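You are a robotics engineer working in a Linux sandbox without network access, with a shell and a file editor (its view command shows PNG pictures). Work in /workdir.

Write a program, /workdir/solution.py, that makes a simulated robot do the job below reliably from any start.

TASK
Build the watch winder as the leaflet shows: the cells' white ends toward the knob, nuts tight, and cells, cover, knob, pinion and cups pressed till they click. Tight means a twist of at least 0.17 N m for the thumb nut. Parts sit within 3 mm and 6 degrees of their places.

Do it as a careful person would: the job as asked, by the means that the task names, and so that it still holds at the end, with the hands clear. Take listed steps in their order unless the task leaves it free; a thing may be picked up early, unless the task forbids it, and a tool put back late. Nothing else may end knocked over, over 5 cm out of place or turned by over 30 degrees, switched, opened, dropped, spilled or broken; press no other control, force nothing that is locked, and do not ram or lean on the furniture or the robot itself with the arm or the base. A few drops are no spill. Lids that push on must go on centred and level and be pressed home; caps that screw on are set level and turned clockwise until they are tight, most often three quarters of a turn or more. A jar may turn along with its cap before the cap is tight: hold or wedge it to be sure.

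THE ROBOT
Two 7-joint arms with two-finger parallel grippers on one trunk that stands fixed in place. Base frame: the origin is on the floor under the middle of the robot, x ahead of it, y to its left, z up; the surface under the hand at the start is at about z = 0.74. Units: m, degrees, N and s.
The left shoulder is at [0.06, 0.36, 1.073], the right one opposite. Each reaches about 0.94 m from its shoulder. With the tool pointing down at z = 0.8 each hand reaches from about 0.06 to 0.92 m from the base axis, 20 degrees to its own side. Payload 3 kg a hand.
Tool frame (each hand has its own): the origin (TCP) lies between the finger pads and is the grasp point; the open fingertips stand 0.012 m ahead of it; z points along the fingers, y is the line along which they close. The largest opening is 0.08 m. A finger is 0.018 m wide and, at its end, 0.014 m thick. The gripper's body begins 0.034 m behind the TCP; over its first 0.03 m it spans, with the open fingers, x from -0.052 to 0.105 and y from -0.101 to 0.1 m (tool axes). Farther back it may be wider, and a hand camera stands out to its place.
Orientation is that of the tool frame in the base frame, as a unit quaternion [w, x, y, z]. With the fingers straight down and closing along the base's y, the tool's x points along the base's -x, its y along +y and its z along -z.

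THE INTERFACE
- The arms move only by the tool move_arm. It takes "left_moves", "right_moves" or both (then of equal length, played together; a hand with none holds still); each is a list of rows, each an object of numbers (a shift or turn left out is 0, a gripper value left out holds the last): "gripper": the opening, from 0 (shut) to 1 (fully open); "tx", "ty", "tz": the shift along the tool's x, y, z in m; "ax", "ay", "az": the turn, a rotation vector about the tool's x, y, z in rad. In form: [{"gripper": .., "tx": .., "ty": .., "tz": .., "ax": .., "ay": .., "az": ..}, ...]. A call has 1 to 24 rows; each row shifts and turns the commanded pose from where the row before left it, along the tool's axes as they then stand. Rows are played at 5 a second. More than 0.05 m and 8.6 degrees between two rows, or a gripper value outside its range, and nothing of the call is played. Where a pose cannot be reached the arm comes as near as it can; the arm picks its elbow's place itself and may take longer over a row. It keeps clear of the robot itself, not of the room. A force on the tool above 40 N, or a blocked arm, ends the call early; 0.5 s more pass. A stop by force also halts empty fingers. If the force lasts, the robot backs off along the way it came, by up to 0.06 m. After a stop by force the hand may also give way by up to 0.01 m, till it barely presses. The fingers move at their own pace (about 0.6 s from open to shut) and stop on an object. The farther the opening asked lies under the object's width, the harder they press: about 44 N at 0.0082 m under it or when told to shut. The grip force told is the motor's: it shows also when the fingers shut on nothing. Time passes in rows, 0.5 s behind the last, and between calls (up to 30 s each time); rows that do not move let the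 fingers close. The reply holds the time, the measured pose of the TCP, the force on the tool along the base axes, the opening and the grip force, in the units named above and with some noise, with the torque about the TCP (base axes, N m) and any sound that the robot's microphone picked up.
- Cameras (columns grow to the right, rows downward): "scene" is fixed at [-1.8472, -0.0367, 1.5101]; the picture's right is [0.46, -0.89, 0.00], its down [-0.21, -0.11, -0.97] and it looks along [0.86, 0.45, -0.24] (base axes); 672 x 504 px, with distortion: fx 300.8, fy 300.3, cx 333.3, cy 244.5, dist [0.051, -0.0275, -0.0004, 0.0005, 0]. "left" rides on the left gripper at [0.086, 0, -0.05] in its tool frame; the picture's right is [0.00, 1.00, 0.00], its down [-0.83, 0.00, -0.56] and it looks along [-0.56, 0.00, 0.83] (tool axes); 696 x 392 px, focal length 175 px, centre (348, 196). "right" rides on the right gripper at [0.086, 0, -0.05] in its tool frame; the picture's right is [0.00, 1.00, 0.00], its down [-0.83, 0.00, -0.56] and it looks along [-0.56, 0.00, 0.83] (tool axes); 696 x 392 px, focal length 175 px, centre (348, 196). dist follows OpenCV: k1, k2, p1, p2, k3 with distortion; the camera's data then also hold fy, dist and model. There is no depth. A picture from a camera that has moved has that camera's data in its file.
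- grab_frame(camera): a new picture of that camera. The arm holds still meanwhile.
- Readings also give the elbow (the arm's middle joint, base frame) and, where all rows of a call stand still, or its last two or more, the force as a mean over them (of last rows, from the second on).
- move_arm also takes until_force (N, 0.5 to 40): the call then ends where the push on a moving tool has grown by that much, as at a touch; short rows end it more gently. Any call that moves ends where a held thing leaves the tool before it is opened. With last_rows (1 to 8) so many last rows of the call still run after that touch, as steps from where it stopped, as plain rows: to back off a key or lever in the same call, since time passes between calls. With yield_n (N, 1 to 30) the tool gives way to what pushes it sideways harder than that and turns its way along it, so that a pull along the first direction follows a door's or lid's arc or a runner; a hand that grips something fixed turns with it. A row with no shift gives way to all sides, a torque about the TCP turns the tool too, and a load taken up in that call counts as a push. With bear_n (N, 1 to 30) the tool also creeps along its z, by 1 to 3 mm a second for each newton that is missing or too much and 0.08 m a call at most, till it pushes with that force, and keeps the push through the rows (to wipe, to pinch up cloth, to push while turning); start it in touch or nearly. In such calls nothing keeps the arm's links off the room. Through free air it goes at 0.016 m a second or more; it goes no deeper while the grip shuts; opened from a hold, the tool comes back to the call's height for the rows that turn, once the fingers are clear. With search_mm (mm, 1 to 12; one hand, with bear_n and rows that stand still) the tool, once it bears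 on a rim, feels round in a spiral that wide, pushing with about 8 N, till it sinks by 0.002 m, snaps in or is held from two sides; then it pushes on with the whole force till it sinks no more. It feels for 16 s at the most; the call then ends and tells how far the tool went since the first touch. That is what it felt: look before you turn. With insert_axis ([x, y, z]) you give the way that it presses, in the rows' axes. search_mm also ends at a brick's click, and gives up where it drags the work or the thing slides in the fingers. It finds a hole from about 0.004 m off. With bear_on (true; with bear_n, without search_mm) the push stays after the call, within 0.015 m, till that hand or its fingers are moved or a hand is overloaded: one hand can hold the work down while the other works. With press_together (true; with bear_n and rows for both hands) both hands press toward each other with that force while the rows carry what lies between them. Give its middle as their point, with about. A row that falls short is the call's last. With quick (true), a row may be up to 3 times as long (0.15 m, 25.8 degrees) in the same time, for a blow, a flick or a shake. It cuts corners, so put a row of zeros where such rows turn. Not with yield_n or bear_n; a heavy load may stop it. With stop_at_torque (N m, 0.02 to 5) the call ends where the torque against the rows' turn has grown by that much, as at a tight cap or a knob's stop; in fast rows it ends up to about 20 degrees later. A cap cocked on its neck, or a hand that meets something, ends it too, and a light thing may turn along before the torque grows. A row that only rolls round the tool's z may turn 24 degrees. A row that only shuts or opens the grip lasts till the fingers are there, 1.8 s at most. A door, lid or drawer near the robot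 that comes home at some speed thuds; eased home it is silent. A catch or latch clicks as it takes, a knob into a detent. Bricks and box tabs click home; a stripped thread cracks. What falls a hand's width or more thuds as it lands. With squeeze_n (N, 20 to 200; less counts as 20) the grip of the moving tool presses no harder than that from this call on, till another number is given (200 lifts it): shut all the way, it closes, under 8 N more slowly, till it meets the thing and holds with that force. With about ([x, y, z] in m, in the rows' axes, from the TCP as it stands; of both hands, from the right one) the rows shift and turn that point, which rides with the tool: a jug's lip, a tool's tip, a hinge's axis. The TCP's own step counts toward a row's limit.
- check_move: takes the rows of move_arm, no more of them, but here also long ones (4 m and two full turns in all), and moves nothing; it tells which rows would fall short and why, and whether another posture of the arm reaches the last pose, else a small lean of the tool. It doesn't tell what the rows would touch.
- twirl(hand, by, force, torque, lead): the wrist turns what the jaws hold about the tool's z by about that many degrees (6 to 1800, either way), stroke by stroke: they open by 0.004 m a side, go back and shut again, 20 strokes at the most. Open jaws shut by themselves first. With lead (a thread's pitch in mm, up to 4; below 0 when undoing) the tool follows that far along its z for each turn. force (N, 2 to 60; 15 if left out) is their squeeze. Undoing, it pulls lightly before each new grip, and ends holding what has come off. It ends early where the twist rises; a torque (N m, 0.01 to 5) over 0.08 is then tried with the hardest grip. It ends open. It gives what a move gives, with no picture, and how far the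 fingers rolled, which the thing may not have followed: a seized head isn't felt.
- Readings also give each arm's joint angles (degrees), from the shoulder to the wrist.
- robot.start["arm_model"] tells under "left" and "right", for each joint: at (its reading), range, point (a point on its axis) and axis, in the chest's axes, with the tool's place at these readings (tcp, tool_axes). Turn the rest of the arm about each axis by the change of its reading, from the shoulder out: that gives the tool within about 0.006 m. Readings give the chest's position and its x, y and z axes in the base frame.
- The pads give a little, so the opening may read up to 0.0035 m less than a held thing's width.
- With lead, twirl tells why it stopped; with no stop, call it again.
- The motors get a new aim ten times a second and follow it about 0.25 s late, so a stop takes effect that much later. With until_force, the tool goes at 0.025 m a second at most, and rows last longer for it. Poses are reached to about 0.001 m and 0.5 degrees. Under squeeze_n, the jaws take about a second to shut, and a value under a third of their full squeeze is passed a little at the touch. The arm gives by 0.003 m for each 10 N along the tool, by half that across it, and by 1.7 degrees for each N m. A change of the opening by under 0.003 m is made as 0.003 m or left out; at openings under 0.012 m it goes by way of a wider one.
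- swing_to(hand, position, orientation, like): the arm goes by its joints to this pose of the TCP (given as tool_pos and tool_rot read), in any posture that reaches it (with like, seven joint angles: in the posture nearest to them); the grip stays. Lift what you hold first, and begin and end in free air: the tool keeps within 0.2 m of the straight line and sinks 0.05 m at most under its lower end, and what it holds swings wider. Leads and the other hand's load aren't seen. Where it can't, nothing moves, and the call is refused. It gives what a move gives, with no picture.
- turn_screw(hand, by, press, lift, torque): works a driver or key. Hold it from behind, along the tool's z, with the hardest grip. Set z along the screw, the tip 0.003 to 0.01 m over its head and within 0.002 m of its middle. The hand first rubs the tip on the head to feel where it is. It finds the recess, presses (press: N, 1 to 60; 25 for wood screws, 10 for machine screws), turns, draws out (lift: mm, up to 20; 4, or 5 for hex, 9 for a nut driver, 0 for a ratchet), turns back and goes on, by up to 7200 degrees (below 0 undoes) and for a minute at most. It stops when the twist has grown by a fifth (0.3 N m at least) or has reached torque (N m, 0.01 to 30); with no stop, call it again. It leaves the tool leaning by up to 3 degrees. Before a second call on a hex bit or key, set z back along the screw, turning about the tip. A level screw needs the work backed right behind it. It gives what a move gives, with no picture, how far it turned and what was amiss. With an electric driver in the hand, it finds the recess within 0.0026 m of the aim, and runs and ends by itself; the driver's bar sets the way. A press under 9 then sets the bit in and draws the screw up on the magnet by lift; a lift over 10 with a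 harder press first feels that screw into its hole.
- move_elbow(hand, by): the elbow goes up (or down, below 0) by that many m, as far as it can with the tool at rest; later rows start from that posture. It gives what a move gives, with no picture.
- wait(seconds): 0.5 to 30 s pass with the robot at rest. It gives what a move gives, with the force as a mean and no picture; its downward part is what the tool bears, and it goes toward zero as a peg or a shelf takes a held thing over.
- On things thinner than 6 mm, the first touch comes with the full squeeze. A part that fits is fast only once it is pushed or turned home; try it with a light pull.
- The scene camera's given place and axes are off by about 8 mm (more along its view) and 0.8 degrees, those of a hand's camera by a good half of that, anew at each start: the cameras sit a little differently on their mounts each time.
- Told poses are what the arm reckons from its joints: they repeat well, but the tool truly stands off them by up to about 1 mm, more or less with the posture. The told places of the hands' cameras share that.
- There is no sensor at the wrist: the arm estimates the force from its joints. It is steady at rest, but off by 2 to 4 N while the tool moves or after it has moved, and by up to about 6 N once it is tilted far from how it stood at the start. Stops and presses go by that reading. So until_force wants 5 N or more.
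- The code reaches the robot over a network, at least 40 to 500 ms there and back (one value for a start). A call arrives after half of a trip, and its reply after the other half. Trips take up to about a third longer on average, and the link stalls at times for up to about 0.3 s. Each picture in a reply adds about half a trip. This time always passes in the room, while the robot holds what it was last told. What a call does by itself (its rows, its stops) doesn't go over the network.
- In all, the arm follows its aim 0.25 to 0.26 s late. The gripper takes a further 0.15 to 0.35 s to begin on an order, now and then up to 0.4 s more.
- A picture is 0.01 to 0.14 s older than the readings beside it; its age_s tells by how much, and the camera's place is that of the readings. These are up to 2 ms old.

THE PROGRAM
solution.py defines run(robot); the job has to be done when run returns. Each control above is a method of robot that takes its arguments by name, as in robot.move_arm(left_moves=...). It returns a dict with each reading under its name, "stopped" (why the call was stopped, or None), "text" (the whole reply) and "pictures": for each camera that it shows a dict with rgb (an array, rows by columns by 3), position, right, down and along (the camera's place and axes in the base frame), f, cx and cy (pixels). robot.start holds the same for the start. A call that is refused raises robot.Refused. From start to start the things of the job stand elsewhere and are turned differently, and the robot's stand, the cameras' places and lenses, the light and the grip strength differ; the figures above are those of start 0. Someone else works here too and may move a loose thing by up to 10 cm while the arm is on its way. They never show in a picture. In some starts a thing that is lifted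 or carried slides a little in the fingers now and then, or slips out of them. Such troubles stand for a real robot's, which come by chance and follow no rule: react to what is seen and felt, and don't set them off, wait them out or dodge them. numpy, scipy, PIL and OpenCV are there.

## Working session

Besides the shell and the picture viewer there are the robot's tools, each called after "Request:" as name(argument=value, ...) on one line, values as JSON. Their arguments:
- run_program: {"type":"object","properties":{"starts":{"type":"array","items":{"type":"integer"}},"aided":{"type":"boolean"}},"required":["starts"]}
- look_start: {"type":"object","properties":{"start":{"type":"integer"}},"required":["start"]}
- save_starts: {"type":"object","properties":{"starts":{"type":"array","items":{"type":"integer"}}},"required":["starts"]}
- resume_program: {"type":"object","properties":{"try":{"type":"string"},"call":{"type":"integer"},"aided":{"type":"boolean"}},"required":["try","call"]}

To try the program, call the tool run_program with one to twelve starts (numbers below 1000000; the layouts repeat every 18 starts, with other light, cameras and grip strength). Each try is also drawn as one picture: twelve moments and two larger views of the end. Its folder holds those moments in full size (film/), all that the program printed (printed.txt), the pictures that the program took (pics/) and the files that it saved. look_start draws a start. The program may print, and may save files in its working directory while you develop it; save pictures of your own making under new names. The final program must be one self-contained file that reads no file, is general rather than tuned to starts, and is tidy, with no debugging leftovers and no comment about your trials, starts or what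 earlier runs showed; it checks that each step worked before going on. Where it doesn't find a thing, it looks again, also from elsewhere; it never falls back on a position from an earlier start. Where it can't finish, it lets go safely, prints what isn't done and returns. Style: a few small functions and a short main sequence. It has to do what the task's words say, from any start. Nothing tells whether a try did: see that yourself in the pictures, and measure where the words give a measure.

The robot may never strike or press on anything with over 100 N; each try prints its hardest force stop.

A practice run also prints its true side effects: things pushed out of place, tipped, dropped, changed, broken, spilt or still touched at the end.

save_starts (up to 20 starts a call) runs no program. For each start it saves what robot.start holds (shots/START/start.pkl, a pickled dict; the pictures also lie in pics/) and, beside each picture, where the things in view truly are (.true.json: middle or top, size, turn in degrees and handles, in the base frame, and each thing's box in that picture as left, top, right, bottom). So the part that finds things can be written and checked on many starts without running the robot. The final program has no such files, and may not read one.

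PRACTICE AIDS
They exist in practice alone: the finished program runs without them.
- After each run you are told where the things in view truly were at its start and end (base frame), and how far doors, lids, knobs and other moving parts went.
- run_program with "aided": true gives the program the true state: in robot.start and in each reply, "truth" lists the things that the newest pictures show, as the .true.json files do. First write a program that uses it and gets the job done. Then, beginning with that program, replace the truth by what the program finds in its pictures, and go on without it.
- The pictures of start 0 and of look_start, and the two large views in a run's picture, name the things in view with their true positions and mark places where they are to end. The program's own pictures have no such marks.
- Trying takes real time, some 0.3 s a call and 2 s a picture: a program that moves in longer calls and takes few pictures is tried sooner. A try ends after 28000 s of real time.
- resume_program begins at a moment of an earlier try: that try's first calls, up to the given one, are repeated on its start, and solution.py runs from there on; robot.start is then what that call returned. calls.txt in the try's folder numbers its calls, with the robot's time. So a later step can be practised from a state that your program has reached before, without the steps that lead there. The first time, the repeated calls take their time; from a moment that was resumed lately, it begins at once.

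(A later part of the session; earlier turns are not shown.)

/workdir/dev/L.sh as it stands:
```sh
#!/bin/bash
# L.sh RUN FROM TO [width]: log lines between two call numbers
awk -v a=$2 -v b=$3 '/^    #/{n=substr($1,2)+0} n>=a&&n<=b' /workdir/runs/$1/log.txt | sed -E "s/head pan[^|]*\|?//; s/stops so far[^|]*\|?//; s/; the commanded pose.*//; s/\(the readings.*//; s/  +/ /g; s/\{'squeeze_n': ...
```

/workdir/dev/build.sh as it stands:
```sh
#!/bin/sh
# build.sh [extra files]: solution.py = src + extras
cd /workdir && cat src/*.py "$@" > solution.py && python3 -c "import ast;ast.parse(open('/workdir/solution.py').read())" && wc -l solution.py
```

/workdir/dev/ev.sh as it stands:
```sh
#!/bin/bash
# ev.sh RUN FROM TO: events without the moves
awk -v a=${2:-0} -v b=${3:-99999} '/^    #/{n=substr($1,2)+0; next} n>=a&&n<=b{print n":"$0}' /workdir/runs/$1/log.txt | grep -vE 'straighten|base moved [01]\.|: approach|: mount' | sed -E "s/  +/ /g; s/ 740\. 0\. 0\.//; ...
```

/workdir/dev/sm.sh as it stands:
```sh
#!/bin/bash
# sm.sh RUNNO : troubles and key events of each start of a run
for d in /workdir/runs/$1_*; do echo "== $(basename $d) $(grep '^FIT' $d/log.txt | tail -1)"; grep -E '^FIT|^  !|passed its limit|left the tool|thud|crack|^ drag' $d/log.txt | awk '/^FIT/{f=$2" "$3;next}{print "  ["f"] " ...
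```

```bash
cd /workdir && export OMP_NUM_THREADS=1 OPENBLAS_NUM_THREADS=1 && cat dev/rl.py && dev/build.sh && cd dev && (timeout 500 python3 k3.py > /tmp/k3.out 2>&1 &) ; timeout 500 python3 k7.py '034_*' cover 0; cat /tmp/k3.out
```

```text
from dl import *
import sys
KD={k.name+(f'#{i}' if i else ''):k for u in[BASE,LEAFLET,CELL_REST,BRIDGE_REST,*PARTS] for i,k in enumerate(u.postures)}
NAMES={'base':'winder base','bridge':'brass bridge','cover':'cell cover','cup':'watch cup','pinion':'red pinion','knob':'speed knob'}
class FR: start={f'{h}_{k}':v for h,s in(('left',1),('right',-1)) for k,v in dict(tool_rot=[0,0,1,0],tool_pos=[0.35,0.55*s,1.05],grip_width=0.08,**{'joint angles':[0]*7}).items()}
def recs(run):
    out={}
    with open(f'/workdir/runs/{run}/views.pkl','rb') as f:
        while True:
            try: r=pickle.load(f); r['run']=run; out[r['n']]=r
            except EOFError: return out
def bench_of(s):
    b=Bench(FR())
    if s['table']: c=np.array(s['table']); b.table=Solid(c[:4]/MM,c[4:]/MM,edges='')
    for a,m,h in zip(b.arms,s['mounts'],s['held']):
        a.mount=np.array(m); a.grasp=h and Grasp(a,Thing(KD[h[0]],np.eye(4)),np.array(h[1]),h[2])
    for n,p in s['things']:
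        t=Thing(KD[n],np.array(p))
        if n=='leaflet': b.leaflet=t
        elif n=='base': b.base=t
        elif 'rest' in n: b.rests.append(t)
        else: b.loose.append(t)
    b.done=SEATS[:s['done']]; b.surveys=s['surveys']; return b
def view_of(r,b):
    arm=b.arms[r['arm']=='right']; arm.tool,arm.opening=r['tool'],r['opening']
    v=View(dict(r['pic'],rgb=cv2.imread(f"/workdir/runs/{r['run']}/v{r['n']}.png")[:,:,::-1].copy()),arm); v.truth=r['truth']; v.n=r['n']; return v
def at(run,n):
    r=recs(run)[n]; b=bench_of(r['state']); return b,view_of(r,b)
def draw(ch,table,things,g=0.0022):
    a=ch.colours(0.012,g)[0]*[1,1,2]
    l=np.stack([a[...,2]+(2*a[...,0]+a[...,1])/3,a[...,2]+(-a[...,0]+a[...,1])/3,a[...,2]-(a[...,0]+2*a[...,1])/3],-1)
    im=np.ascontiguousarray(np.clip(np.exp(l)*120,0,255).astype(np.uint8)[...,::-1])
    if table: cv2.polylines(im,[np.int32((table.corners[:4,:2]-ch.low)/g)],True,(255,0,0))
    for t in things:
        cv2.polylines(im,[cv2.convexHull(np.int32((carry(t.pose,t.kind.corners)[:,:2]-ch.low)/g+0.5))],True,(0,255,0))
        cv2.putText(im,t.kind.name[:7],np.int32((t.place[:2]-ch.low)/g+[8,-8]),0,0.35,(255,255,255))
    return im
1513 solution.py
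034_start0 156 true tilt 0 h 21 {0: 323, 2: 144, 4: 42, 1: 40, 3: -28} [-0.1  -0.14  0.94] [741.   1.   0.] 15 s
034_start0 181 true tilt 0 h 21 {0: 404, 2: 209, 4: 69, 3: 25, 1: -94} [ 0.07 -0.06  0.9 ] [741.  -0.   0.] 14 s
034_start0 253 true tilt 0 h 21 {0: 301, 2: 298, 3: 151, 4: 78, 1: -82} [0.34 0.7  0.69] [741.   1.  -0.] 14 s
034_start0 276 true tilt 0 h 21 {0: 444, 2: 239, 4: 107, 3: 28, 1: -83} [-0.17  0.16  0.76] [741.  -0.   0.] 14 s
034_start0 344 true tilt 0 h 21 {0: 329, 2: 209, 3: 130, 4: 32, 1: -95} [-0.44  0.31  1.23] [741.  -2.   0.] 15 s
034_start0 381 true tilt 0 h 21 {0: 383, 2: 198, 3: 110, 4: 78, 1: -66} [ 0.02 -0.32  0.54] [740.  -1.  -0.] 14 s
034_start10 100 true tilt 169 h 26 {2: 395, 3: 118, 0: 114, 4: 88, 1: -35} [0.54 0.25 0.56] [744.   0. -11.] 13 s
034_start10 131 true tilt 180 h 21 {2: 328, 0: 184, 4: 94, 1: 91, 3: 84} [0.46 0.45 1.09] [741.   0.  -2.] 9 s
034_start10 164 true tilt 90 h 125 {3: 109, 4: 106, 1: 81, 0: -14, 2: -106} [ 43.47  15.43 -46.91] [742.   0.  -0.] 9 s
034_start10 260 true tilt 90 h 28 {4: 418, 3: 287, 0: 42, 1: 11, 2: -1} [-0.36 -0.91  0.32] [740.  -0.   0.] 11 s
034_start10 297 true tilt 90 h 125 {1: 205, 3: 92, 0: 10, 4: -57, 2: -120} [0.51 0.15 1.22] [741.   0.  -0.] 9 s
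034_start10 361 true tilt 90 h 125 {1: 258, 3: -11, 4: -89, 0: -115, 2: -309} [-0.47 -0.67  1.01] [742.  -0.  -0.] 12 s
034_start10 391 true tilt 0 h 21 {0: 265, 2: 67, 4: 13, 3: 7, 1: -6} [-0.45 -0.57  1.04] [741.   1.  -0.] 11 s
034_start10 521 true tilt 90 h 125 {3: 112, 4: 66, 1: 47, 0: 4, 2: -153} [ 44.48  12.47 -47.3 ] [742.   0.  -0.] 10 s
034_start2 106 true tilt 0 h 21 {0: 346, 2: 146, 3: 108, 4: -74, 1: -93} [0.31 0.1  0.26] [740.  -1.   0.] 13 s
034_start2 175 true tilt 0 h 21 {0: 303, 2: 101, 3: 84, 1: -49, 4: -73} [-0.11  0.15  0.16] [740.  -1.   0.] 13 s
034_start2 244 true tilt 180 h 21 {2: 450, 0: 234, 4: 186, 3: 62, 1: 6} [ 0.48 -0.04  0.71] [741.  -0.  -0.] 10 s
034_start2 301 true tilt 180 h 21 {2: 501, 0: 189, 3: 184, 4: 52, 1: -83} [-0.03  0.02  0.56] [740.  -0.  -1.] 10 s
034_start2 333 true tilt 90 h 125 {1: 56, 3: -68, 4: -77, 0: -81, 2: -104} [ 3.34 -5.1  -0.21] [740.  -0.  -1.] 9 s
034_start2 404 true tilt 180 h 21 {2: 387, 0: 218, 4: 183, 3: 107, 1: -68} [ 0.74 -0.74  0.67] [741.   0.  -1.] 11 s
034_start2 469 true tilt 90 h 125 {1: 97, 3: 79, 4: 66, 0: -28, 2: -92} [ -5.32 -12.57  -3.9 ] [737.   0.   0.] 9 s
034_start2 513 true tilt 180 h 21 {2: 421, 0: 174, 4: 123, 3: 61, 1: -73} [ 1.05 -0.31  0.13] [740.   0.  -0.] 10 s
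034_start2 545 true tilt 90 h 125 {1: 93, 3: 87, 4: 62, 0: 13, 2: -100} [ -4.89 -11.78  -3.24] [737.  -0.   0.] 9 s
034_start6 101 true tilt 12 h 44 {0: 348, 4: 9, 3: -68, 2: -84, 1: -115} [ 0.15 -0.19  0.14] [752.   7.   9.] 12 s
034_start6 132 true tilt 0 h 21 {0: 335, 2: 128, 3: 116, 4: 92, 1: -99} [ 0.09 -0.2   1.03] [741.  -1.   0.] 11 s
034_start6 199 true tilt 10 h 43 {0: 222, 4: 21, 1: -60, 3: -77, 2: -155} [ 0.69 -0.49 -0.15] [751.  -0.   9.] 13 s
034_start6 323 true tilt 180 h 21 {2: 753, 0: 399, 3: 192, 4: 46, 1: -75} [0.31 0.3  0.95] [741.  -0.  -0.] 11 s
034_start6 355 true tilt 180 h 21 {0: 144, 2: 103, 4: 53, 3: 10, 1: -12} [1.13 0.6  1.19] [741.   4.  -0.] 7 s
034_start6 419 true tilt 90 h 125 {1: 114, 3: 106, 4: 41, 0: 36, 2: -65} [42.95 49.83 -0.68] [740.   0.  -0.] 9 s
034_start6 501 true tilt 0 h -719 {1: -60, 3: -103, 0: -135, 2: -168, 4: -194} [578.18  81.26 792.44] [740.   0.   1.] 10 s
0 16 rest moved [ 1.9 -0.1  0.1] 0.46 [('left', 20, array([ 1., 60.])), 'grasp bridge'] 3.2
1 16 rest moved [ 5.5  8.7 -4.5] 0.47 [('left', 0, array([ 42., 282.])), 'grasp bridge'] 2.8
2 16 rest moved [-4.  26.1  4.3] 0.47 [('left', 0, array([ -4., -30.])), ('right', 0, array([  38., -267.])), 'grasp bridge'] 5.7
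5 16 rest moved [-0.2 -0.1  1.7] 0.42 [('right', 0, array([  31., -192.])), 'grasp bridge'] 3.2
6 16 rest moved [-0.3  2.2  0. ] 0.53 [('left', 0, array([ -4., 135.])), 'grasp bridge'] 3.8
8 14 rest moved [ 0.3 -2.5  0.3] 0.64 [('left', 0, array([ 11., 150.])), 'grasp bridge'] 2.9
9 13 rest moved [ 1.1 28.8 -5.3] 0.53 [('left', 0, array([163., 155.])), 'grasp bridge'] 3.7
10 13 rest moved [-5.4 38.7 12.2] 0.48 ['grasp bridge'] 0.0
12 16 rest moved [ 0. -0. -0.] 0.07 [('left', 0, array([ 22., -20.])), ('left', 0, array([  2., -30.])), ('left', 0, array([-2., 30.])), ('left', 0, array([  2., -30.]))] 14.9
15 16 rest moved [  3.9  33.  -29. ] 0.55 ['grasp bridge'] 0.3
3 13 rest moved [ 58.3 -17.5   0.2] 0.57 ['grasp bridge'] 0.0
```

```bash
cd /workdir && dev/build.sh dev/log.py
```

```text
1619 solution.py
```

Request:
run_program(starts=[100,101,102,103,104,105,106,107,108,109,110,111], aided=true)

```text
start 100: the program ran to its end; ended at 1553 s after 935 calls; force stops 0; side effects: none; picture: runs/035_start100/film.png
truly, at the start (base frame, m): winder base middle [0.525, -0.13, 0.775], turned -90.0 degrees; motor middle [0.44, 0.158, 0.759], turned -88.0 degrees; small gear middle [0.679, 0.022, 0.747], turned 136.0 degrees; large gear middle [0.359, 0.24, 0.756], turned -139.0 degrees; small gear middle [0.436, 0.236, 0.747], turned 153.0 degrees; large gear middle [0.563, 0.089, 0.756], turned 127.0 degrees; spacer middle [0.687, -0.106, 0.754], turned 174.0 degrees; brass bridge middle [0.357, -0.199, 0.757], turned -102.0 degrees; gold watch middle [0.544, -0.446, 0.758], turned 170.0 degrees; silver watch middle [0.548, -0.311, 0.758], turned -26.0 degrees; cell middle [0.519, 0.236, 0.747], turned -172.0 degrees; cell middle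 [0.486, 0.074, 0.747], turned 102.0 degrees; cell cover middle [0.632, 0.282, 0.75], turned 18.0 degrees; red pinion middle [0.413, 0.003, 0.747], turned -63.0 degrees; thumb nut middle [0.433, -0.099, 0.747], turned 167.0 degrees; watch cup middle [0.664, -0.381, 0.754], turned 113.0 degrees
truly, at the end (base frame, m): winder base middle [0.525, -0.13, 0.775], turned -90.0 degrees; motor middle [0.545, -0.131, 0.767], turned -90.0 degrees; small gear middle [0.545, -0.112, 0.783], turned 76.0 degrees; large gear middle [0.545, -0.078, 0.792], turned -166.0 degrees; small gear middle [0.545, -0.148, 0.783], turned 122.0 degrees; large gear middle [0.545, -0.183, 0.792], turned 112.0 degrees; spacer middle [0.544, -0.229, 0.776], turned -126.0 degrees; brass bridge middle [0.545, -0.13, 0.794], turned -90.0 degrees; gold watch middle [0.546, -0.079, 0.83], turned -89.0 degrees; silver watch middle [0.544, -0.183, 0.83], turned -91.0 degrees; cell cover middle [0.487, -0.13, 0.773], turned -90.0 degrees; red pinion middle [0.545, -0.131, 0.782], turned -63.0 degrees; thumb nut middle [0.545, -0.228, 0.803], turned -167.0 degrees; watch cup middle [0.545, -0.183, 0.813], turned 158.0 degrees; thumb nut middle [0.545, -0.032, 0.803], turned -120.0 degrees; watch cup middle [0.545, -0.078, 0.813], turned -22.0 degrees
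Attempt 1: the cell slipped out of the fingers.
Attempt 2: the left arm did not get where it was sent.
Attempt 1: the cover slipped out of the fingers.
The watch winder is built.

start 101: the program ran to its end; ended at 2053 s after 1127 calls; force stops 0; side effects: none; picture: runs/035_start101/film.png
truly, at the start (base frame, m): winder base middle [0.632, -0.061, 0.775], turned -83.0 degrees; motor middle [0.694, 0.097, 0.759], turned -108.0 degrees; small gear middle [0.505, 0.017, 0.747], turned -132.0 degrees; large gear middle [0.372, 0.189, 0.756], turned 99.0 degrees; spacer middle [0.511, 0.337, 0.754], turned -23.0 degrees; small gear middle [0.533, 0.179, 0.747], turned 24.0 degrees; large gear middle [0.469, 0.281, 0.756], turned 98.0 degrees; spacer middle [0.399, 0.262, 0.754], turned 174.0 degrees; brass bridge middle [0.417, -0.102, 0.757], turned -68.0 degrees; gold watch middle [0.523, -0.372, 0.758], turned -49.0 degrees; silver watch middle [0.632, -0.337, 0.758], turned -143.0 degrees; cell middle [0.685, 0.159, 0.747], turned -4.0 degrees; cell middle [0.531, -0.121, 0.747], turned 73.0 degrees; cell cover middle [0.635, 0.34, 0.75], turned 65.0 degrees; red pinion middle [0.583, 0.166, 0.747], turned 126.0 degrees; thumb nut middle [0.377, -0.544, 0.747], turned -171.0 degrees
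truly, at the end (base frame, m): winder base middle [0.631, -0.06, 0.775], turned -83.0 degrees; motor middle [0.652, -0.058, 0.767], turned -83.0 degrees; small gear middle [0.653, -0.075, 0.783], turned -125.0 degrees; large gear middle [0.644, -0.006, 0.792], turned 92.0 degrees; spacer middle [0.639, 0.04, 0.776], turned -62.0 degrees; small gear middle [0.649, -0.04, 0.783], turned -16.0 degrees; large gear middle [0.658, -0.109, 0.792], turned 75.0 degrees; spacer middle [0.664, -0.155, 0.776], turned 167.0 degrees; brass bridge middle [0.652, -0.058, 0.794], turned -83.0 degrees; gold watch middle [0.644, -0.006, 0.83], turned -82.0 degrees; silver watch middle [0.658, -0.11, 0.83], turned -82.0 degrees; cell cover middle [0.594, -0.065, 0.773], turned 97.0 degrees; red pinion middle [0.652, -0.058, 0.782], turned 105.0 degrees; thumb nut middle [0.664, -0.155, 0.803], turned -108.0 degrees; watch cup middle [0.644, -0.006, 0.813], turned -29.0 degrees; thumb nut middle [0.639, 0.04, 0.803], turned -115.0 degrees
Attempt 1: the fingers did not close on the cell.
Attempt 1: the thumb nut slipped out of the fingers.
Attempt 2: the thumb nut is not to be seen.
The watch winder is built.

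start 102: the program ran to its end; ended at 1370 s after 892 calls; force stops 0; side effects: none; picture: runs/035_start102/film.png
truly, at the start (base frame, m): winder base middle [0.664, -0.072, 0.775], turned 95.0 degrees; motor middle [0.827, -0.029, 0.759], turned 68.0 degrees; small gear middle [0.552, 0.035, 0.747], turned -84.0 degrees; large gear middle [0.852, 0.223, 0.756], turned -151.0 degrees; spacer middle [0.6, 0.351, 0.754], turned 81.0 degrees; small gear middle [0.72, 0.26, 0.747], turned -26.0 degrees; large gear middle [0.796, 0.406, 0.756], turned -58.0 degrees; spacer middle [0.641, 0.44, 0.754], turned -98.0 degrees; brass bridge middle [0.495, -0.095, 0.757], turned -89.0 degrees; gold watch middle [0.488, -0.256, 0.758], turned -92.0 degrees; silver watch middle [0.692, -0.318, 0.758], turned -136.0 degrees; cell middle [0.642, 0.156, 0.747], turned 91.0 degrees; cell middle [0.705, 0.207, 0.747], turned 175.0 degrees; cell cover middle [0.579, 0.287, 0.75], turned -25.0 degrees; red pinion middle [0.49, 0.093, 0.747], turned 21.0 degrees; thumb nut middle [0.792, -0.416, 0.747], turned 140.0 degrees
truly, at the end (base frame, m): winder base middle [0.664, -0.072, 0.775], turned 95.0 degrees; motor middle [0.644, -0.074, 0.767], turned 95.0 degrees; large gear middle [0.648, -0.126, 0.792], turned -147.0 degrees; spacer middle [0.636, 0.023, 0.776], turned 42.0 degrees; large gear middle [0.639, -0.022, 0.792], turned -98.0 degrees; spacer middle [0.652, -0.172, 0.776], turned -125.0 degrees; brass bridge middle [0.644, -0.074, 0.794], turned -85.0 degrees; gold watch middle [0.649, -0.125, 0.83], turned 95.0 degrees; silver watch middle [0.639, -0.022, 0.83], turned 95.0 degrees; cell cover middle [0.702, -0.069, 0.773],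 turned -85.0 degrees; thumb nut middle [0.652, -0.172, 0.803], turned 166.0 degrees; watch cup middle [0.639, -0.022, 0.813], turned 34.0 degrees; thumb nut middle [0.635, 0.024, 0.803], turned 152.0 degrees; watch cup middle [0.648, -0.126, 0.813], turned -129.0 degrees; speed knob middle [0.694, 0.017, 0.77], turned 3.0 degrees
Attempt 1: the cell slipped out of the fingers.
The watch winder is built.

start 103: the program ran to its end; ended at 1096 s after 640 calls; force stops 0; side effects: none; picture: runs/035_start103/film.png
truly, at the start (base frame, m): winder base middle [0.761, 0.02, 0.775], turned -33.0 degrees; motor middle [0.822, -0.131, 0.759], turned 77.0 degrees; small gear middle [0.737, 0.351, 0.747], turned -116.0 degrees; large gear middle [0.765, 0.25, 0.756], turned -41.0 degrees; spacer middle [0.807, 0.173, 0.754], turned 85.0 degrees; small gear middle [0.67, 0.432, 0.747], turned 112.0 degrees; large gear middle [0.885, 0.385, 0.756], turned -111.0 degrees; spacer middle [0.856, 0.224, 0.754], turned 45.0 degrees; brass bridge middle [0.585, -0.019, 0.757], turned -88.0 degrees; gold watch middle [0.786, -0.282, 0.758], turned 130.0 degrees; silver watch middle [0.892, -0.198, 0.758], turned 99.0 degrees; cell middle [0.549, 0.329, 0.747], turned -70.0 degrees; cell middle [0.677, 0.233, 0.747], turned -121.0 degrees; cell cover middle [0.789, 0.496, 0.75], turned 27.0 degrees; red pinion middle [0.529, 0.211, 0.747], turned 158.0 degrees; thumb nut middle [0.615, -0.157, 0.747], turned -73.0 degrees
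truly, at the end (base frame, m): winder base middle [0.723, 0.018, 0.775], turned -66.0 degrees; motor middle [0.741, 0.026, 0.767], turned 114.0 degrees; small gear middle [0.733, 0.043, 0.783], turned -136.0 degrees; large gear middle [0.706, 0.15, 0.768], turned -27.0 degrees; spacer middle [0.807, 0.173, 0.754], turned 85.0 degrees; small gear middle [0.748, 0.01, 0.783], turned 91.0 degrees; large gear middle [0.885, 0.385, 0.756], turned -111.0 degrees; spacer middle [0.856, 0.224, 0.754], turned 45.0 degrees; brass bridge middle [0.585, -0.019, 0.757], turned -88.0 degrees; gold watch middle [0.786, -0.282, 0.758], turned 130.0 degrees; silver watch middle [0.892, -0.198, 0.758], turned 99.0 degrees; cell cover middle [0.688, 0.002, 0.773], turned -66.0 degrees; red pinion middle [0.741, 0.026, 0.782], turned 155.0 degrees; thumb nut middle [0.615, -0.157, 0.747], turned -73.0 degrees; watch cup middle [0.892, -0.346, 0.754], turned 76.0 degrees; thumb nut middle [0.641, -0.224, 0.747], turned -13.0 degrees
Attempt 1: the large gear slipped out of the fingers.
Attempt 2: no hand can bring the large gear nearer.
Attempt 3: no hand can bring the large gear nearer.
Attempt 4: no hand can bring the large gear nearer.
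Attempt 5: no hand can bring the large gear nearer.
Attempt 6: no hand can bring the large gear nearer.
Attempt 7: no hand can bring the large gear nearer.
Attempt 8: no hand can bring the large gear nearer.
Stopped: the attempts are used up. Not fitted: large gear, large gear, spacer, spacer, bridge, thumb nut, thumb nut, cup, cup, gold watch, silver watch.

start 104: the program ran to its end; ended at 1998 s after 1258 calls; force stops 1, the hardest at 40 N; side effects: none; picture: runs/035_start104/film.png
truly, at the start (base frame, m): winder base middle [0.71, 0.005, 0.775], turned -88.0 degrees; motor middle [0.607, 0.374, 0.759], turned 110.0 degrees; small gear middle [0.666, 0.502, 0.747], turned 20.0 degrees; large gear middle [0.83, 0.179, 0.756], turned 76.0 degrees; spacer middle [0.748, 0.285, 0.754], turned 83.0 degrees; small gear middle [0.814, 0.123, 0.747], turned -162.0 degrees; large gear middle [0.881, 0.052, 0.756], turned 146.0 degrees; spacer middle [0.578, 0.479, 0.754], turned 63.0 degrees; brass bridge middle [0.577, 0.044, 0.757], turned -101.0 degrees; gold watch middle [0.883, -0.165, 0.758], turned 174.0 degrees; silver watch middle [0.783, -0.214, 0.758], turned -50.0 degrees; cell middle [0.894, 0.306, 0.747], turned -121.0 degrees; cell middle [0.543, 0.354, 0.747], turned 17.0 degrees; cell cover middle [0.706, 0.374, 0.75], turned 158.0 degrees; red pinion middle [0.82, 0.31, 0.747], turned 71.0 degrees; thumb nut middle [0.734, -0.319, 0.747], turned 5.0 degrees
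truly, at the end (base frame, m): winder base middle [0.708, 0.005, 0.775], turned -88.0 degrees; motor middle [0.728, 0.005, 0.767], turned 92.0 degrees; large gear middle [0.726, 0.057, 0.792], turned 96.0 degrees; spacer middle [0.731, -0.093, 0.776], turned 83.0 degrees; large gear middle [0.729, -0.047, 0.792], turned -3.0 degrees; spacer middle [0.725, 0.103, 0.776], turned 5.0 degrees; brass bridge middle [0.728, 0.005, 0.794], turned -88.0 degrees; gold watch middle [0.726, 0.057, 0.83], turned -88.0 degrees; silver watch middle [0.729, -0.047, 0.83], turned -87.0 degrees; cell cover middle [0.67, 0.003, 0.773], turned 92.0 degrees; thumb nut middle [0.725, 0.103, 0.803], turned 21.0 degrees; watch cup middle [0.726, 0.057, 0.813], turned -4.0 degrees; thumb nut middle [0.731, -0.093, 0.803], turned -83.0 degrees; watch cup middle [0.729, -0.047, 0.813], turned -33.0 degrees; speed knob middle [0.673, -0.083, 0.77], turned -179.0 degrees
Attempt 1: the knob slipped out of the fingers.
Attempt 1: the cup does not go in.
Attempt 2: the cup met something on its way down.
Attempt 3: the cup does not go in.
Attempt 4: the cup met something on its way down.
Attempt 5: the cup slipped out of the fingers.
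The watch winder is built.

start 105: the program ran to its end; ended at 1166 s after 807 calls; force stops 0; side effects: none; picture: runs/035_start105/film.png
truly, at the start (base frame, m): winder base middle [0.617, 0.059, 0.775], turned -5.0 degrees; motor middle [0.611, 0.173, 0.759], turned 124.0 degrees; small gear middle [0.487, 0.289, 0.747], turned 20.0 degrees; large gear middle [0.737, 0.334, 0.756], turned 150.0 degrees; spacer middle [0.727, 0.166, 0.754], turned -23.0 degrees; small gear middle [0.661, 0.244, 0.747], turned 99.0 degrees; large gear middle [0.661, 0.471, 0.756], turned 25.0 degrees; spacer middle [0.407, 0.288, 0.754], turned -171.0 degrees; brass bridge middle [0.397, 0.001, 0.757], turned -86.0 degrees; gold watch middle [0.629, -0.102, 0.758], turned -119.0 degrees; silver watch middle [0.692, -0.402, 0.758], turned 46.0 degrees; cell middle [0.686, 0.185, 0.747], turned 74.0 degrees; cell middle [0.552, 0.217, 0.747], turned -28.0 degrees; cell cover middle [0.512, 0.403, 0.75], turned 38.0 degrees; red pinion middle [0.49, 0.188, 0.747], turned 64.0 degrees; thumb nut middle [0.452, -0.26, 0.747], turned 93.0 degrees
truly, at the end (base frame, m): winder base middle [0.616, 0.058, 0.775], turned -5.0 degrees; motor middle [0.618, 0.078, 0.767], turned 175.0 degrees; small gear middle [0.6, 0.08, 0.783], turned 75.0 degrees; large gear middle [0.566, 0.083, 0.792], turned -170.0 degrees; spacer middle [0.716, 0.07, 0.776], turned 68.0 degrees; small gear middle [0.636, 0.077, 0.783], turned 154.0 degrees; large gear middle [0.67, 0.074, 0.792], turned 49.0 degrees; spacer middle [0.52, 0.087, 0.776], turned -114.0 degrees; brass bridge middle [0.618, 0.079, 0.794], turned -5.0 degrees; gold watch middle [0.567, 0.082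, 0.83], turned -4.0 degrees; silver watch middle [0.669, 0.073, 0.83], turned -5.0 degrees; cell cover middle [0.613, 0.021, 0.773], turned -5.0 degrees; red pinion middle [0.618, 0.078, 0.782], turned 127.0 degrees; thumb nut middle [0.716, 0.07, 0.803], turned 11.0 degrees; watch cup middle [0.67, 0.074, 0.813], turned 53.0 degrees; thumb nut middle [0.52, 0.087, 0.803], turned -161.0 degrees
The watch winder is built.

start 106: the program ran to its end; ended at 1853 s after 1105 calls; force stops 0; side effects: none; picture: runs/035_start106/film.png
truly, at the start (base frame, m): winder base middle [0.51, -0.115, 0.775], turned 92.0 degrees; motor middle [0.608, 0.137, 0.759], turned -22.0 degrees; small gear middle [0.329, 0.206, 0.747], turned -76.0 degrees; large gear middle [0.631, 0.353, 0.756], turned -141.0 degrees; spacer middle [0.493, 0.48, 0.754], turned 82.0 degrees; small gear middle [0.331, 0.106, 0.747], turned 28.0 degrees; large gear middle [0.625, 0.239, 0.756], turned 171.0 degrees; spacer middle [0.335, 0.278, 0.754], turned 110.0 degrees; brass bridge middle [0.374, -0.053, 0.757], turned -74.0 degrees; gold watch middle [0.586, -0.299, 0.758], turned 24.0 degrees; silver watch middle [0.636, -0.096, 0.758], turned -66.0 degrees; cell middle [0.474, 0.386, 0.747], turned -32.0 degrees; cell middle [0.462, 0.166, 0.747], turned 34.0 degrees; cell cover middle [0.506, 0.286, 0.75], turned -97.0 degrees; red pinion middle [0.406, 0.387, 0.747], turned 59.0 degrees; thumb nut middle [0.334, -0.234, 0.747], turned -1.0 degrees
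truly, at the end (base frame, m): winder base middle [0.508, -0.135, 0.775], turned 81.0 degrees; motor middle [0.489, -0.131, 0.767], turned -99.0 degrees; large gear middle [0.496, -0.08, 0.792], turned 154.0 degrees; spacer middle [0.503, -0.035, 0.776], turned 12.0 degrees; large gear middle [0.481, -0.183, 0.792], turned 132.0 degrees; spacer middle [0.473, -0.229, 0.776], turned 53.0 degrees; brass bridge middle [0.489, -0.132, 0.794], turned -99.0 degrees; gold watch middle [0.481, -0.184, 0.83], turned 81.0 degrees; silver watch middle [0.496, -0.08, 0.83], turned 81.0 degrees; cell cover middle [0.546, -0.14, 0.773], turned -99.0 degrees; thumb nut middle [0.474, -0.229, 0.803], turned -14.0 degrees; watch cup middle [0.496, -0.08, 0.813], turned 130.0 degrees; thumb nut middle [0.503, -0.035, 0.803], turned 119.0 degrees; watch cup middle [0.481, -0.183, 0.813], turned 70.0 degrees; speed knob middle [0.559, -0.055, 0.77], turned 10.0 degrees; cooling coil middle [0.43, 0.88, 0.782], turned -90.0 degrees
Attempt 1: the cell slipped out of the fingers.
Attempt 1: the large gear slipped out of the fingers.
Attempt 1: the cup slipped out of the fingers.
Attempt 2: the cup slipped out of the fingers.
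The watch winder is built.

start 107: the program ran to its end; ended at 1932 s after 957 calls; force stops 0; side effects: none; picture: runs/035_start107/film.png
truly, at the start (base frame, m): winder base middle [0.787, -0.193, 0.775], turned -80.0 degrees; motor middle [0.923, 0.169, 0.759], turned -122.0 degrees; small gear middle [0.623, -0.095, 0.747], turned -120.0 degrees; large gear middle [0.835, 0.108, 0.756], turned 41.0 degrees; spacer middle [0.669, 0.202, 0.754], turned -39.0 degrees; small gear middle [0.701, 0.107, 0.747], turned 66.0 degrees; large gear middle [0.577, 0.261, 0.756], turned -73.0 degrees; spacer middle [0.619, 0.184, 0.754], turned 25.0 degrees; brass bridge middle [0.53, -0.113, 0.757], turned -90.0 degrees; gold watch middle [0.553, -0.524, 0.758], turned -42.0 degrees; silver watch middle [0.785, -0.545, 0.758], turned -177.0 degrees; cell middle [0.528, 0.207, 0.747], turned 7.0 degrees; cell middle [0.708, -0.002, 0.747], turned -11.0 degrees; cell cover middle [0.744, 0.303, 0.75], turned 46.0 degrees; red pinion middle [0.493, 0.281, 0.747], turned -10.0 degrees; thumb nut middle [0.583, -0.31, 0.747], turned 170.0 degrees
truly, at the end (base frame, m): winder base middle [0.78, -0.193, 0.775], turned -78.0 degrees; motor middle [0.8, -0.189, 0.767], turned -78.0 degrees; spacer middle [0.78, -0.093, 0.776], turned -30.0 degrees; large gear middle [0.789, -0.138, 0.792], turned -61.0 degrees; brass bridge middle [0.8, -0.189, 0.794], turned -79.0 degrees; gold watch middle [0.79, -0.139, 0.83], turned -79.0 degrees; silver watch middle [0.81, -0.241, 0.83], turned -78.0 degrees; cell cover middle [0.743, -0.201, 0.773], turned 102.0 degrees; thumb nut middle [0.819, -0.285, 0.803], turned -147.0 degrees; watch cup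 middle [0.81, -0.24, 0.813], turned -5.0 degrees; thumb nut middle [0.78, -0.093, 0.803], turned -144.0 degrees; watch cup middle [0.789, -0.138, 0.813], turned 79.0 degrees; cooling coil middle [0.58, 0.78, 0.782], turned -90.0 degrees
The watch winder is built.

start 108: the program ran to its end; ended at 1619 s after 922 calls; force stops 0; side effects: none; picture: runs/035_start108/film.png
truly, at the start (base frame, m): winder base middle [0.734, -0.092, 0.775], turned -3.0 degrees; motor middle [0.567, 0.404, 0.759], turned -148.0 degrees; small gear middle [0.799, 0.18, 0.747], turned 75.0 degrees; large gear middle [0.615, 0.145, 0.756], turned 5.0 degrees; spacer middle [0.665, 0.271, 0.754], turned 48.0 degrees; small gear middle [0.485, 0.216, 0.747], turned 93.0 degrees; large gear middle [0.861, 0.376, 0.756], turned -44.0 degrees; spacer middle [0.596, 0.209, 0.754], turned -27.0 degrees; brass bridge middle [0.523, -0.037, 0.757], turned -89.0 degrees; gold watch middle [0.724, -0.333, 0.758], turned -140.0 degrees; silver watch middle [0.789, -0.22, 0.758], turned -177.0 degrees; cell middle [0.785, 0.374, 0.747], turned -129.0 degrees; cell middle [0.735, 0.134, 0.747], turned -7.0 degrees; cell cover middle [0.494, 0.376, 0.75], turned 111.0 degrees; red pinion middle [0.725, 0.202, 0.747], turned -119.0 degrees; thumb nut middle [0.831, -0.283, 0.747], turned -54.0 degrees
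truly, at the end (base frame, m): winder base middle [0.684, -0.111, 0.775], turned -3.0 degrees; motor middle [0.685, -0.091, 0.767], turned 177.0 degrees; large gear middle [0.737, -0.093, 0.792], turned -88.0 degrees; spacer middle [0.588, -0.087, 0.776], turned 103.0 degrees; small gear middle [0.703, -0.092, 0.783], turned 152.0 degrees; large gear middle [0.633, -0.089, 0.792], turned 30.0 degrees; spacer middle [0.783, -0.095, 0.776], turned -120.0 degrees; brass bridge middle [0.686, -0.092, 0.794], turned 177.0 degrees; gold watch middle [0.634, -0.089, 0.83], turned -3.0 degrees; silver watch middle [0.737, -0.094, 0.83], turned -2.0 degrees; cell cover middle [0.683, -0.149, 0.773], turned -3.0 degrees; red pinion middle [0.685, -0.091, 0.782], turned -62.0 degrees; thumb nut middle [0.587, -0.087, 0.803], turned -121.0 degrees; watch cup middle [0.737, -0.093, 0.813], turned 118.0 degrees; thumb nut middle [0.783, -0.096, 0.803], turned -96.0 degrees; watch cup middle [0.633, -0.089, 0.813], turned 30.0 degrees
The watch winder is built.

start 109: the program ran to its end; ended at 1685 s after 940 calls; force stops 0; side effects: none; picture: runs/035_start109/film.png
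truly, at the start (base frame, m): winder base middle [0.656, -0.024, 0.775], turned -98.0 degrees; motor middle [0.596, 0.284, 0.759], turned -85.0 degrees; small gear middle [0.616, 0.157, 0.747], turned 136.0 degrees; large gear middle [0.81, 0.113, 0.756], turned 15.0 degrees; spacer middle [0.477, 0.098, 0.754], turned 154.0 degrees; small gear middle [0.576, 0.416, 0.747], turned 31.0 degrees; large gear middle [0.512, 0.41, 0.756], turned 129.0 degrees; spacer middle [0.755, 0.121, 0.754], turned -95.0 degrees; brass bridge middle [0.535, -0.03, 0.757], turned -90.0 degrees; gold watch middle [0.807, -0.05, 0.758], turned 118.0 degrees; silver watch middle [0.792, -0.252, 0.758], turned -68.0 degrees; cell middle [0.679, 0.383, 0.747], turned 10.0 degrees; cell middle [0.54, 0.327, 0.747], turned -11.0 degrees; cell cover middle [0.705, 0.221, 0.75], turned -73.0 degrees; red pinion middle [0.649, 0.279, 0.747], turned 163.0 degrees; thumb nut middle [0.831, -0.121, 0.747], turned -52.0 degrees
truly, at the end (base frame, m): winder base middle [0.656, -0.024, 0.775], turned -98.0 degrees; motor middle [0.676, -0.026, 0.767], turned -98.0 degrees; small gear middle [0.674, -0.044, 0.783], turned 99.0 degrees; large gear middle [0.683, 0.025, 0.792], turned 8.0 degrees; spacer middle [0.662, -0.124, 0.776], turned 146.0 degrees; small gear middle [0.678, -0.009, 0.783], turned -24.0 degrees; large gear middle [0.669, -0.078, 0.792], turned 82.0 degrees; spacer middle [0.69, 0.07, 0.776], turned -103.0 degrees; brass bridge middle [0.63, -0.028, 0.786], turned -97.0 degrees; gold watch middle [0.807, -0.05, 0.758], turned 118.0 degrees; silver watch middle [0.71, -0.262, 0.758], turned -66.0 degrees; cell cover middle [0.619, -0.019, 0.773], turned -98.0 degrees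; red pinion middle [0.676, -0.026, 0.782], turned 125.0 degrees; thumb nut middle [0.831, -0.121, 0.747], turned -52.0 degrees; watch cup middle [0.498, -0.271, 0.754], turned -160.0 degrees; thumb nut middle [0.583, -0.205, 0.747], turned -133.0 degrees
Attempt 1: the bridge slipped out of the fingers.
Attempt 2: the bridge is not to be seen.
Attempt 3: the bridge is not to be seen.
Attempt 4: the bridge is not to be seen.
Attempt 5: the bridge is not to be seen.
Attempt 6: the bridge is not to be seen.
Attempt 7: the bridge is not to be seen.
Attempt 8: the bridge is not to be seen.
Stopped: the attempts are used up. Not fitted: bridge, thumb nut, thumb nut, cup, cup, gold watch, silver watch.

start 110: the program ran to its end; ended at 1296 s after 871 calls; force stops 0; side effects: none; picture: runs/035_start110/film.png
truly, at the start (base frame, m): winder base middle [0.612, -0.042, 0.775], turned -84.0 degrees; motor middle [0.438, 0.026, 0.759], turned -161.0 degrees; small gear middle [0.673, 0.229, 0.747], turned 69.0 degrees; large gear middle [0.758, 0.018, 0.756], turned -153.0 degrees; spacer middle [0.496, 0.406, 0.754], turned 119.0 degrees; small gear middle [0.663, 0.472, 0.747], turned 89.0 degrees; large gear middle [0.448, 0.282, 0.756], turned 53.0 degrees; spacer middle [0.629, 0.338, 0.754], turned -25.0 degrees; brass bridge middle [0.5, -0.075, 0.757], turned -88.0 degrees; gold watch middle [0.664, -0.227, 0.758], turned -22.0 degrees; silver watch middle [0.497, -0.269, 0.758], turned -152.0 degrees; cell middle [0.662, 0.291, 0.747], turned 34.0 degrees; cell middle [0.436, 0.067, 0.747], turned 0.0 degrees; cell cover middle [0.745, 0.234, 0.75], turned 84.0 degrees; red pinion middle [0.583, 0.139, 0.747], turned -163.0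 degrees; thumb nut middle [0.593, -0.3, 0.747], turned 145.0 degrees
truly, at the end (base frame, m): winder base middle [0.612, -0.042, 0.775], turned -85.0 degrees; motor middle [0.632, -0.041, 0.767], turned -85.0 degrees; large gear middle [0.627, 0.011, 0.792], turned -162.0 degrees; spacer middle [0.623, 0.057, 0.776], turned 79.0 degrees; large gear middle [0.637, -0.092, 0.792], turned 24.0 degrees; spacer middle [0.641, -0.138, 0.776], turned -65.0 degrees; brass bridge middle [0.632, -0.041, 0.794], turned -85.0 degrees; gold watch middle [0.627, 0.011, 0.83], turned -84.0 degrees; silver watch middle [0.637, -0.093, 0.83], turned -85.0 degrees; cell cover middle [0.574, -0.046, 0.773], turned 95.0 degrees; thumb nut middle [0.641, -0.138, 0.803], turned 171.0 degrees; watch cup middle [0.637, -0.092, 0.813], turned 174.0 degrees; thumb nut middle [0.623, 0.057, 0.803], turned 124.0 degrees; watch cup middle [0.627, 0.011, 0.813], turned 95.0 degrees; speed knob middle [0.582, -0.131, 0.77], turned -122.0 degrees
Attempt 1: the thumb nut is not where it was.
The watch winder is built.

start 111: the program ran to its end; ended at 2018 s after 1225 calls; force stops 0; side effects: none; picture: runs/035_start111/film.png
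truly, at the start (base frame, m): winder base middle [0.578, -0.262, 0.775], turned -12.0 degrees; motor middle [0.318, -0.014, 0.759], turned 167.0 degrees; small gear middle [0.552, -0.088, 0.747], turned 140.0 degrees; large gear middle [0.516, 0.031, 0.756], turned -19.0 degrees; spacer middle [0.452, 0.047, 0.754], turned 54.0 degrees; small gear middle [0.465, 0.233, 0.747], turned 145.0 degrees; large gear middle [0.391, 0.174, 0.756], turned 19.0 degrees; spacer middle [0.582, 0.187, 0.754], turned -32.0 degrees; brass bridge middle [0.373, -0.18, 0.757], turned -86.0 degrees; gold watch middle [0.521, -0.576, 0.758], turned 38.0 degrees; silver watch middle [0.762, -0.459, 0.758], turned 16.0 degrees; cell middle [0.735, 0.112, 0.747], turned 111.0 degrees; cell middle [0.468, -0.143, 0.747], turned 171.0 degrees; cell cover middle [0.382, 0.331, 0.75], turned 138.0 degrees; red pinion middle [0.59, 0.12, 0.747], turned -83.0 degrees; thumb nut middle [0.523, -0.37, 0.747], turned 168.0 degrees
truly, at the end (base frame, m): winder base middle [0.574, -0.273, 0.775], turned -15.0 degrees; motor middle [0.579, -0.253, 0.767], turned -15.0 degrees; large gear middle [0.629, -0.267, 0.792], turned -123.0 degrees; spacer middle [0.674, -0.279, 0.776], turned -52.0 degrees; large gear middle [0.529, -0.24, 0.792], turned -96.0 degrees; spacer middle [0.485, -0.227, 0.776], turned -137.0 degrees; brass bridge middle [0.58, -0.254, 0.794], turned 164.0 degrees; gold watch middle [0.53, -0.241, 0.83], turned -18.0 degrees; silver watch middle [0.629, -0.268, 0.83], turned -15.0 degrees; cell cover middle [0.564, -0.309, 0.773], turned -15.0 degrees; thumb nut middle [0.485, -0.228, 0.803], turned 87.0 degrees; watch cup middle [0.629, -0.267, 0.813], turned 151.0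 degrees; thumb nut middle [0.674, -0.28, 0.803], turned 68.0 degrees; watch cup middle [0.529, -0.24, 0.813], turned 113.0 degrees; speed knob middle [0.647, -0.332, 0.77], turned -128.0 degrees; cooling coil middle [0.43, 0.73, 0.782], turned -90.0 degrees
Attempt 1: the small gear does not go in.
Attempt 2: the small gear does not go in.
Attempt 3: the small gear does not go in.
Attempt 4: the small gear does not go in.
Attempt 5: the small gear slipped out of the fingers.
The watch winder is built.
```

```bash
cd /workdir; dev/sm.sh 035 170 | grep -vE '!(take|shift|fit|relocate|stand_up|slide):' | awk '!s[$0]++' | head -100
```

```text
== 035_start100 FIT 18 silver watch call 898 clock 1503 real 1768
  [0 cell]     #65 127.8 l 3 [519.4 235.6 773.3] yaw -172.4 lean 0.2 F [1, -2, 1] w 0.0 g 21.6 stopped in row 3 (left hand): the held thing left the tool; the commanded p
  [0 cell]     #66 128.7 l 3 [519.2 236.  803.9] yaw -172.5 lean 0.2 F [0, -2, 1] w 0.0 g 22.6 stopped in row 1 (left hand): the held thing left the tool; the commanded p
  [3 cover]     #235 417.4 l 24 [598.8 189.2 810.8] yaw -6.4 lean 0.2 F [2, -1, 2] w 0.0 g 22.2 stopped in row 7 (left hand): the held thing left the tool; the commanded 
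== 035_start101 FIT 18 silver watch call 1090 clock 1995 real 2119
  [14 thumb]     #673 1148.0 r 22 [ 533.3 -103.   835.8] yaw 80.6 lean 0.1 F [-2, -1, 0] w 0.0 g 24.7 stopped in row 13 (right hand): the held thing left the tool; the co
== 035_start102 FIT 18 silver watch call 855 clock 1315 real 1554
  [0 cell]     #73 130.6 l 12 [664.4  81.2 829.7] yaw -87.6 lean 0.1 F [1, -1, 0] w 0.0 g 33.2 head pan, tilt: [-3.3, 47.1] | stopped in row 5 (left hand): the held thing
== 035_start103 FIT 8 large gear call 638 clock 1084 real 1042
  []  drag [761.5  19.9 740.    0.    0.  -32.8] [721.5  19.9 740.    0.    0.  -72.8]
  [8 large]     #355 549.7 l 24 [694.6  91.8 846.7] yaw -70.2 lean 0.2 F [1, 0, 0] w 0.0 g 25.7 stopped in row 10 (left hand): the held thing left the tool; the commanded
  [8 large]   !set_down: the large gear slipped out of the fingers
== 035_start104 FIT 18 silver watch call 1220 clock 1950 real 2532
  [2 knob]     #149 230.3 r 14 [ 647.3 -283.9  807.9] yaw 45.6 lean 0.3 F [0, 0, -3] w 0.0 g 20.7 stopped in row 1 (right hand): the held thing left the tool; the command
  [2 knob]     #293 479.0 r 10{'until_force': 26} [675.8 -82.3 790.2] yaw 92.3 lean 0.1 F [0, 2, -2] w 9.2 g 2.3 heard: snap |  stopped in row 7 (right hand): the force o
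  [16 cup]   !set_down: the cup met something on its way down
  [16 cup]     #1094 1756.7 r 8 [ 704.7 -418.5  811.7] yaw 33.6 lean 0.4 F [0, 2, -2] w 39.1 g 0.1  stopped in row 8 (right hand): the held thing left the tool; the comma
  [16 cup]   !set_down: the cup slipped out of the fingers
== 035_start105 FIT 18 silver watch call 770 clock 1115 real 1504
== 035_start106 FIT 18 silver watch call 1068 clock 1798 real 2013
  []  drag [ 510.6 -115.1  740.     0.     0.    91.7] [ 510.6 -135.1  740.     0.     0.    81.7]
  [0 cell]     #88 164.8 r 16 [496.4  60.  808.9] yaw 53.0 lean 0.1 F [-1, 2, 0] w 0.0 g 29.8 head pan, tilt: [-0.4, 54.0] | stopped in row 7 (right hand): the held thing
  [8 large]     #408 697.6 l 24 [534.   34.3 831.2] yaw -83.7 lean 0.5 F [0, 0, 0] w 0.0 g 26.4 head pan, tilt: [-0.4, 54.0] | stopped in row 18 (left hand): the held thi
  [15 cup]     #853 1434.0 r 20 [ 440.9 -436.3  811.8] yaw 30.7 lean 0.1 F [-2, 2, 0] w 0.0 g 29.0 head pan, tilt: [-0.4, 54.0] | stopped in row 1 (right hand): the held 
  [15 cup]     #913 1545.5 r 20 [ 454.8 -342.4  818.1] yaw 43.9 lean 0.1 F [0, 1, 1] w 0.0 g 25.9 head pan, tilt: [-0.4, 54.0] | stopped in row 6 (right hand): the held t
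== 035_start107 FIT 18 silver watch call 922 clock 1865 real 2080
== 035_start108 FIT 18 silver watch call 885 clock 1556 real 1855
  []  drag [735.4 -91.4 740.    0.    0.   -3.4] [ 685.4 -111.4  740.     0.     0.    -3.4]
== 035_start109 FIT 12 bridge call 927 clock 1650 real 1576
  [12 bridge]     #443 629.0 l 10 [653.3 -27.1 835.9] yaw -96.6 lean 0.1 F [0, 0, 1] w 0.0 g 0.2 head pan, tilt: [5.4, 48.4] | stopped in row 9 (left hand): the held thin
== 035_start110 FIT 18 silver watch call 834 clock 1248 real 1514
  [14 thumb]   !approach: the thumb nut is not where it was
== 035_start111 FIT 18 silver watch call 1192 clock 1973 real 2442
  [6 small]     #635 1078.7 r 14{'until_force': 6} [540.9 -84.8 768.6] yaw 60.0 lean 0.2 F [0, 0, 0] w 0.0 g 25.8 stopped in row 12 (right hand): the held thing left the 
  [6 small]   !set_down: the small gear slipped out of the fingers
```

```bash
cd /workdir && dev/ev.sh 035_start103 335 460 190; dev/L.sh 035_start103 352 357 260; cat dev/v2.py
```

```text
335: press() h 9.5 off [0.4 -0.2]
336: wiggle() h 0.0 off [-0.3 0.4]
339: SEATED small gear agree 0.83 [-0.1 -0.5 0.5 0.8 -0.5 -0. ] true [-1.1 -0.6 0. ] h 13 dyaw 0 tilt 0
339:FIT 8 large gear call 339 clock 528 real 547
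345: there True large gear [765.9 249.4 0. ] agree 0.87 true [-0.9 0.6 0. ] h 32 dyaw 0 tilt 0
353: set_down large gear [555. -220. -30.]
355: !set_down: the large gear slipped out of the fingers
355: !fit: the large gear slipped out of the fingers
386: stock [722.9 17.9 -65.7] 10 of 11 bridge[585. -19.] cup[891. -347.] cup[995. -134.] large gear[885. 385.] gold watch[786. -282.] silver watch[893. -199.] thumb nut[641. -225.] thumb nut
424: INSPECT 386 424 large gear [694.7 91.7] -> large gear#1 [985.3 -199.2 169.2] true [339.9 -290.5 -7. ] h 70 dyaw 0 tilt 54
424:FIT 8 large gear call 424 clock 717 real 718
424: !fit: no hand can bring the large gear nearer
 #352 545.0 l 1 [766.2 249.6 762.8] yaw -60.2 lean 0.2 j [4, 54, 6, 83, -7, 44, -47] F [4, -2, 2] w 15.7 g 33.2 
 #353 546.2 l 3 [765.8 249.3 782.6] yaw -60.2 lean 0.1 j [4, 52, 6, 84, -7, 45, -47] F [1, 0, -1] w 16.0 g 0.1 
 set_down large gear [ 555. -220. 740. 0. 0. -30.]
 #354 547.0 l 1 [765.6 249.5 811.9] yaw -60.2 lean 0.3 j [4, 48, 7, 85, -7, 47, -47] F [0, -2, -4] w 10.7 g 32.7 
 #355 549.7 l 24 [694.6 91.8 846.7] yaw -70.2 lean 0.2 j [14, 41, 11, 94, -10, 46, -42] F [1, 0, 0] w 0.0 g 25.7 stopped in row 10 (left hand): the held thing left the tool
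 !set_down: the large gear slipped out of the fingers
 !fit: the large gear slipped out of the fingers
 #356 550.8 l 2 [694.8 91.7 889.5] yaw -70.3 lean 0.4 j [13, 37, 12, 94, -9, 50, -42] F [2, -2, 0] w 0.0 g 25.7 
 #357 553.6 l 11 [399.3 379.4 931.3] yaw 0.2 lean 14.9 j [-2, -14, -1, 155, -1, 54, -2] F [2, -2, -2] w 80.0 g 0.1 
from rl import *
# v2.py run n n n ... : whole views with all believed things drawn
run=sys.argv[1]; R=recs(run); ims=[]
for n in map(int,sys.argv[2:]):
    n=max(x for x in R if x<=n); b=bench_of(R[n]['state']); v=view_of(R[n],b); im=v.image[...,::-1].copy()
    for t in [*b.things(),*b.loads()]:
        for q in outline(t,v,[])[1]: cv2.circle(im,(int(q[0]*16),int(q[1]*16)),6,(0,255,0),-1,cv2.LINE_AA,4)
    cv2.putText(im,f'{run} {n}',(2,12),0,0.45,(0,255,255)); ims.append(im)
sheet(ims,2)
```

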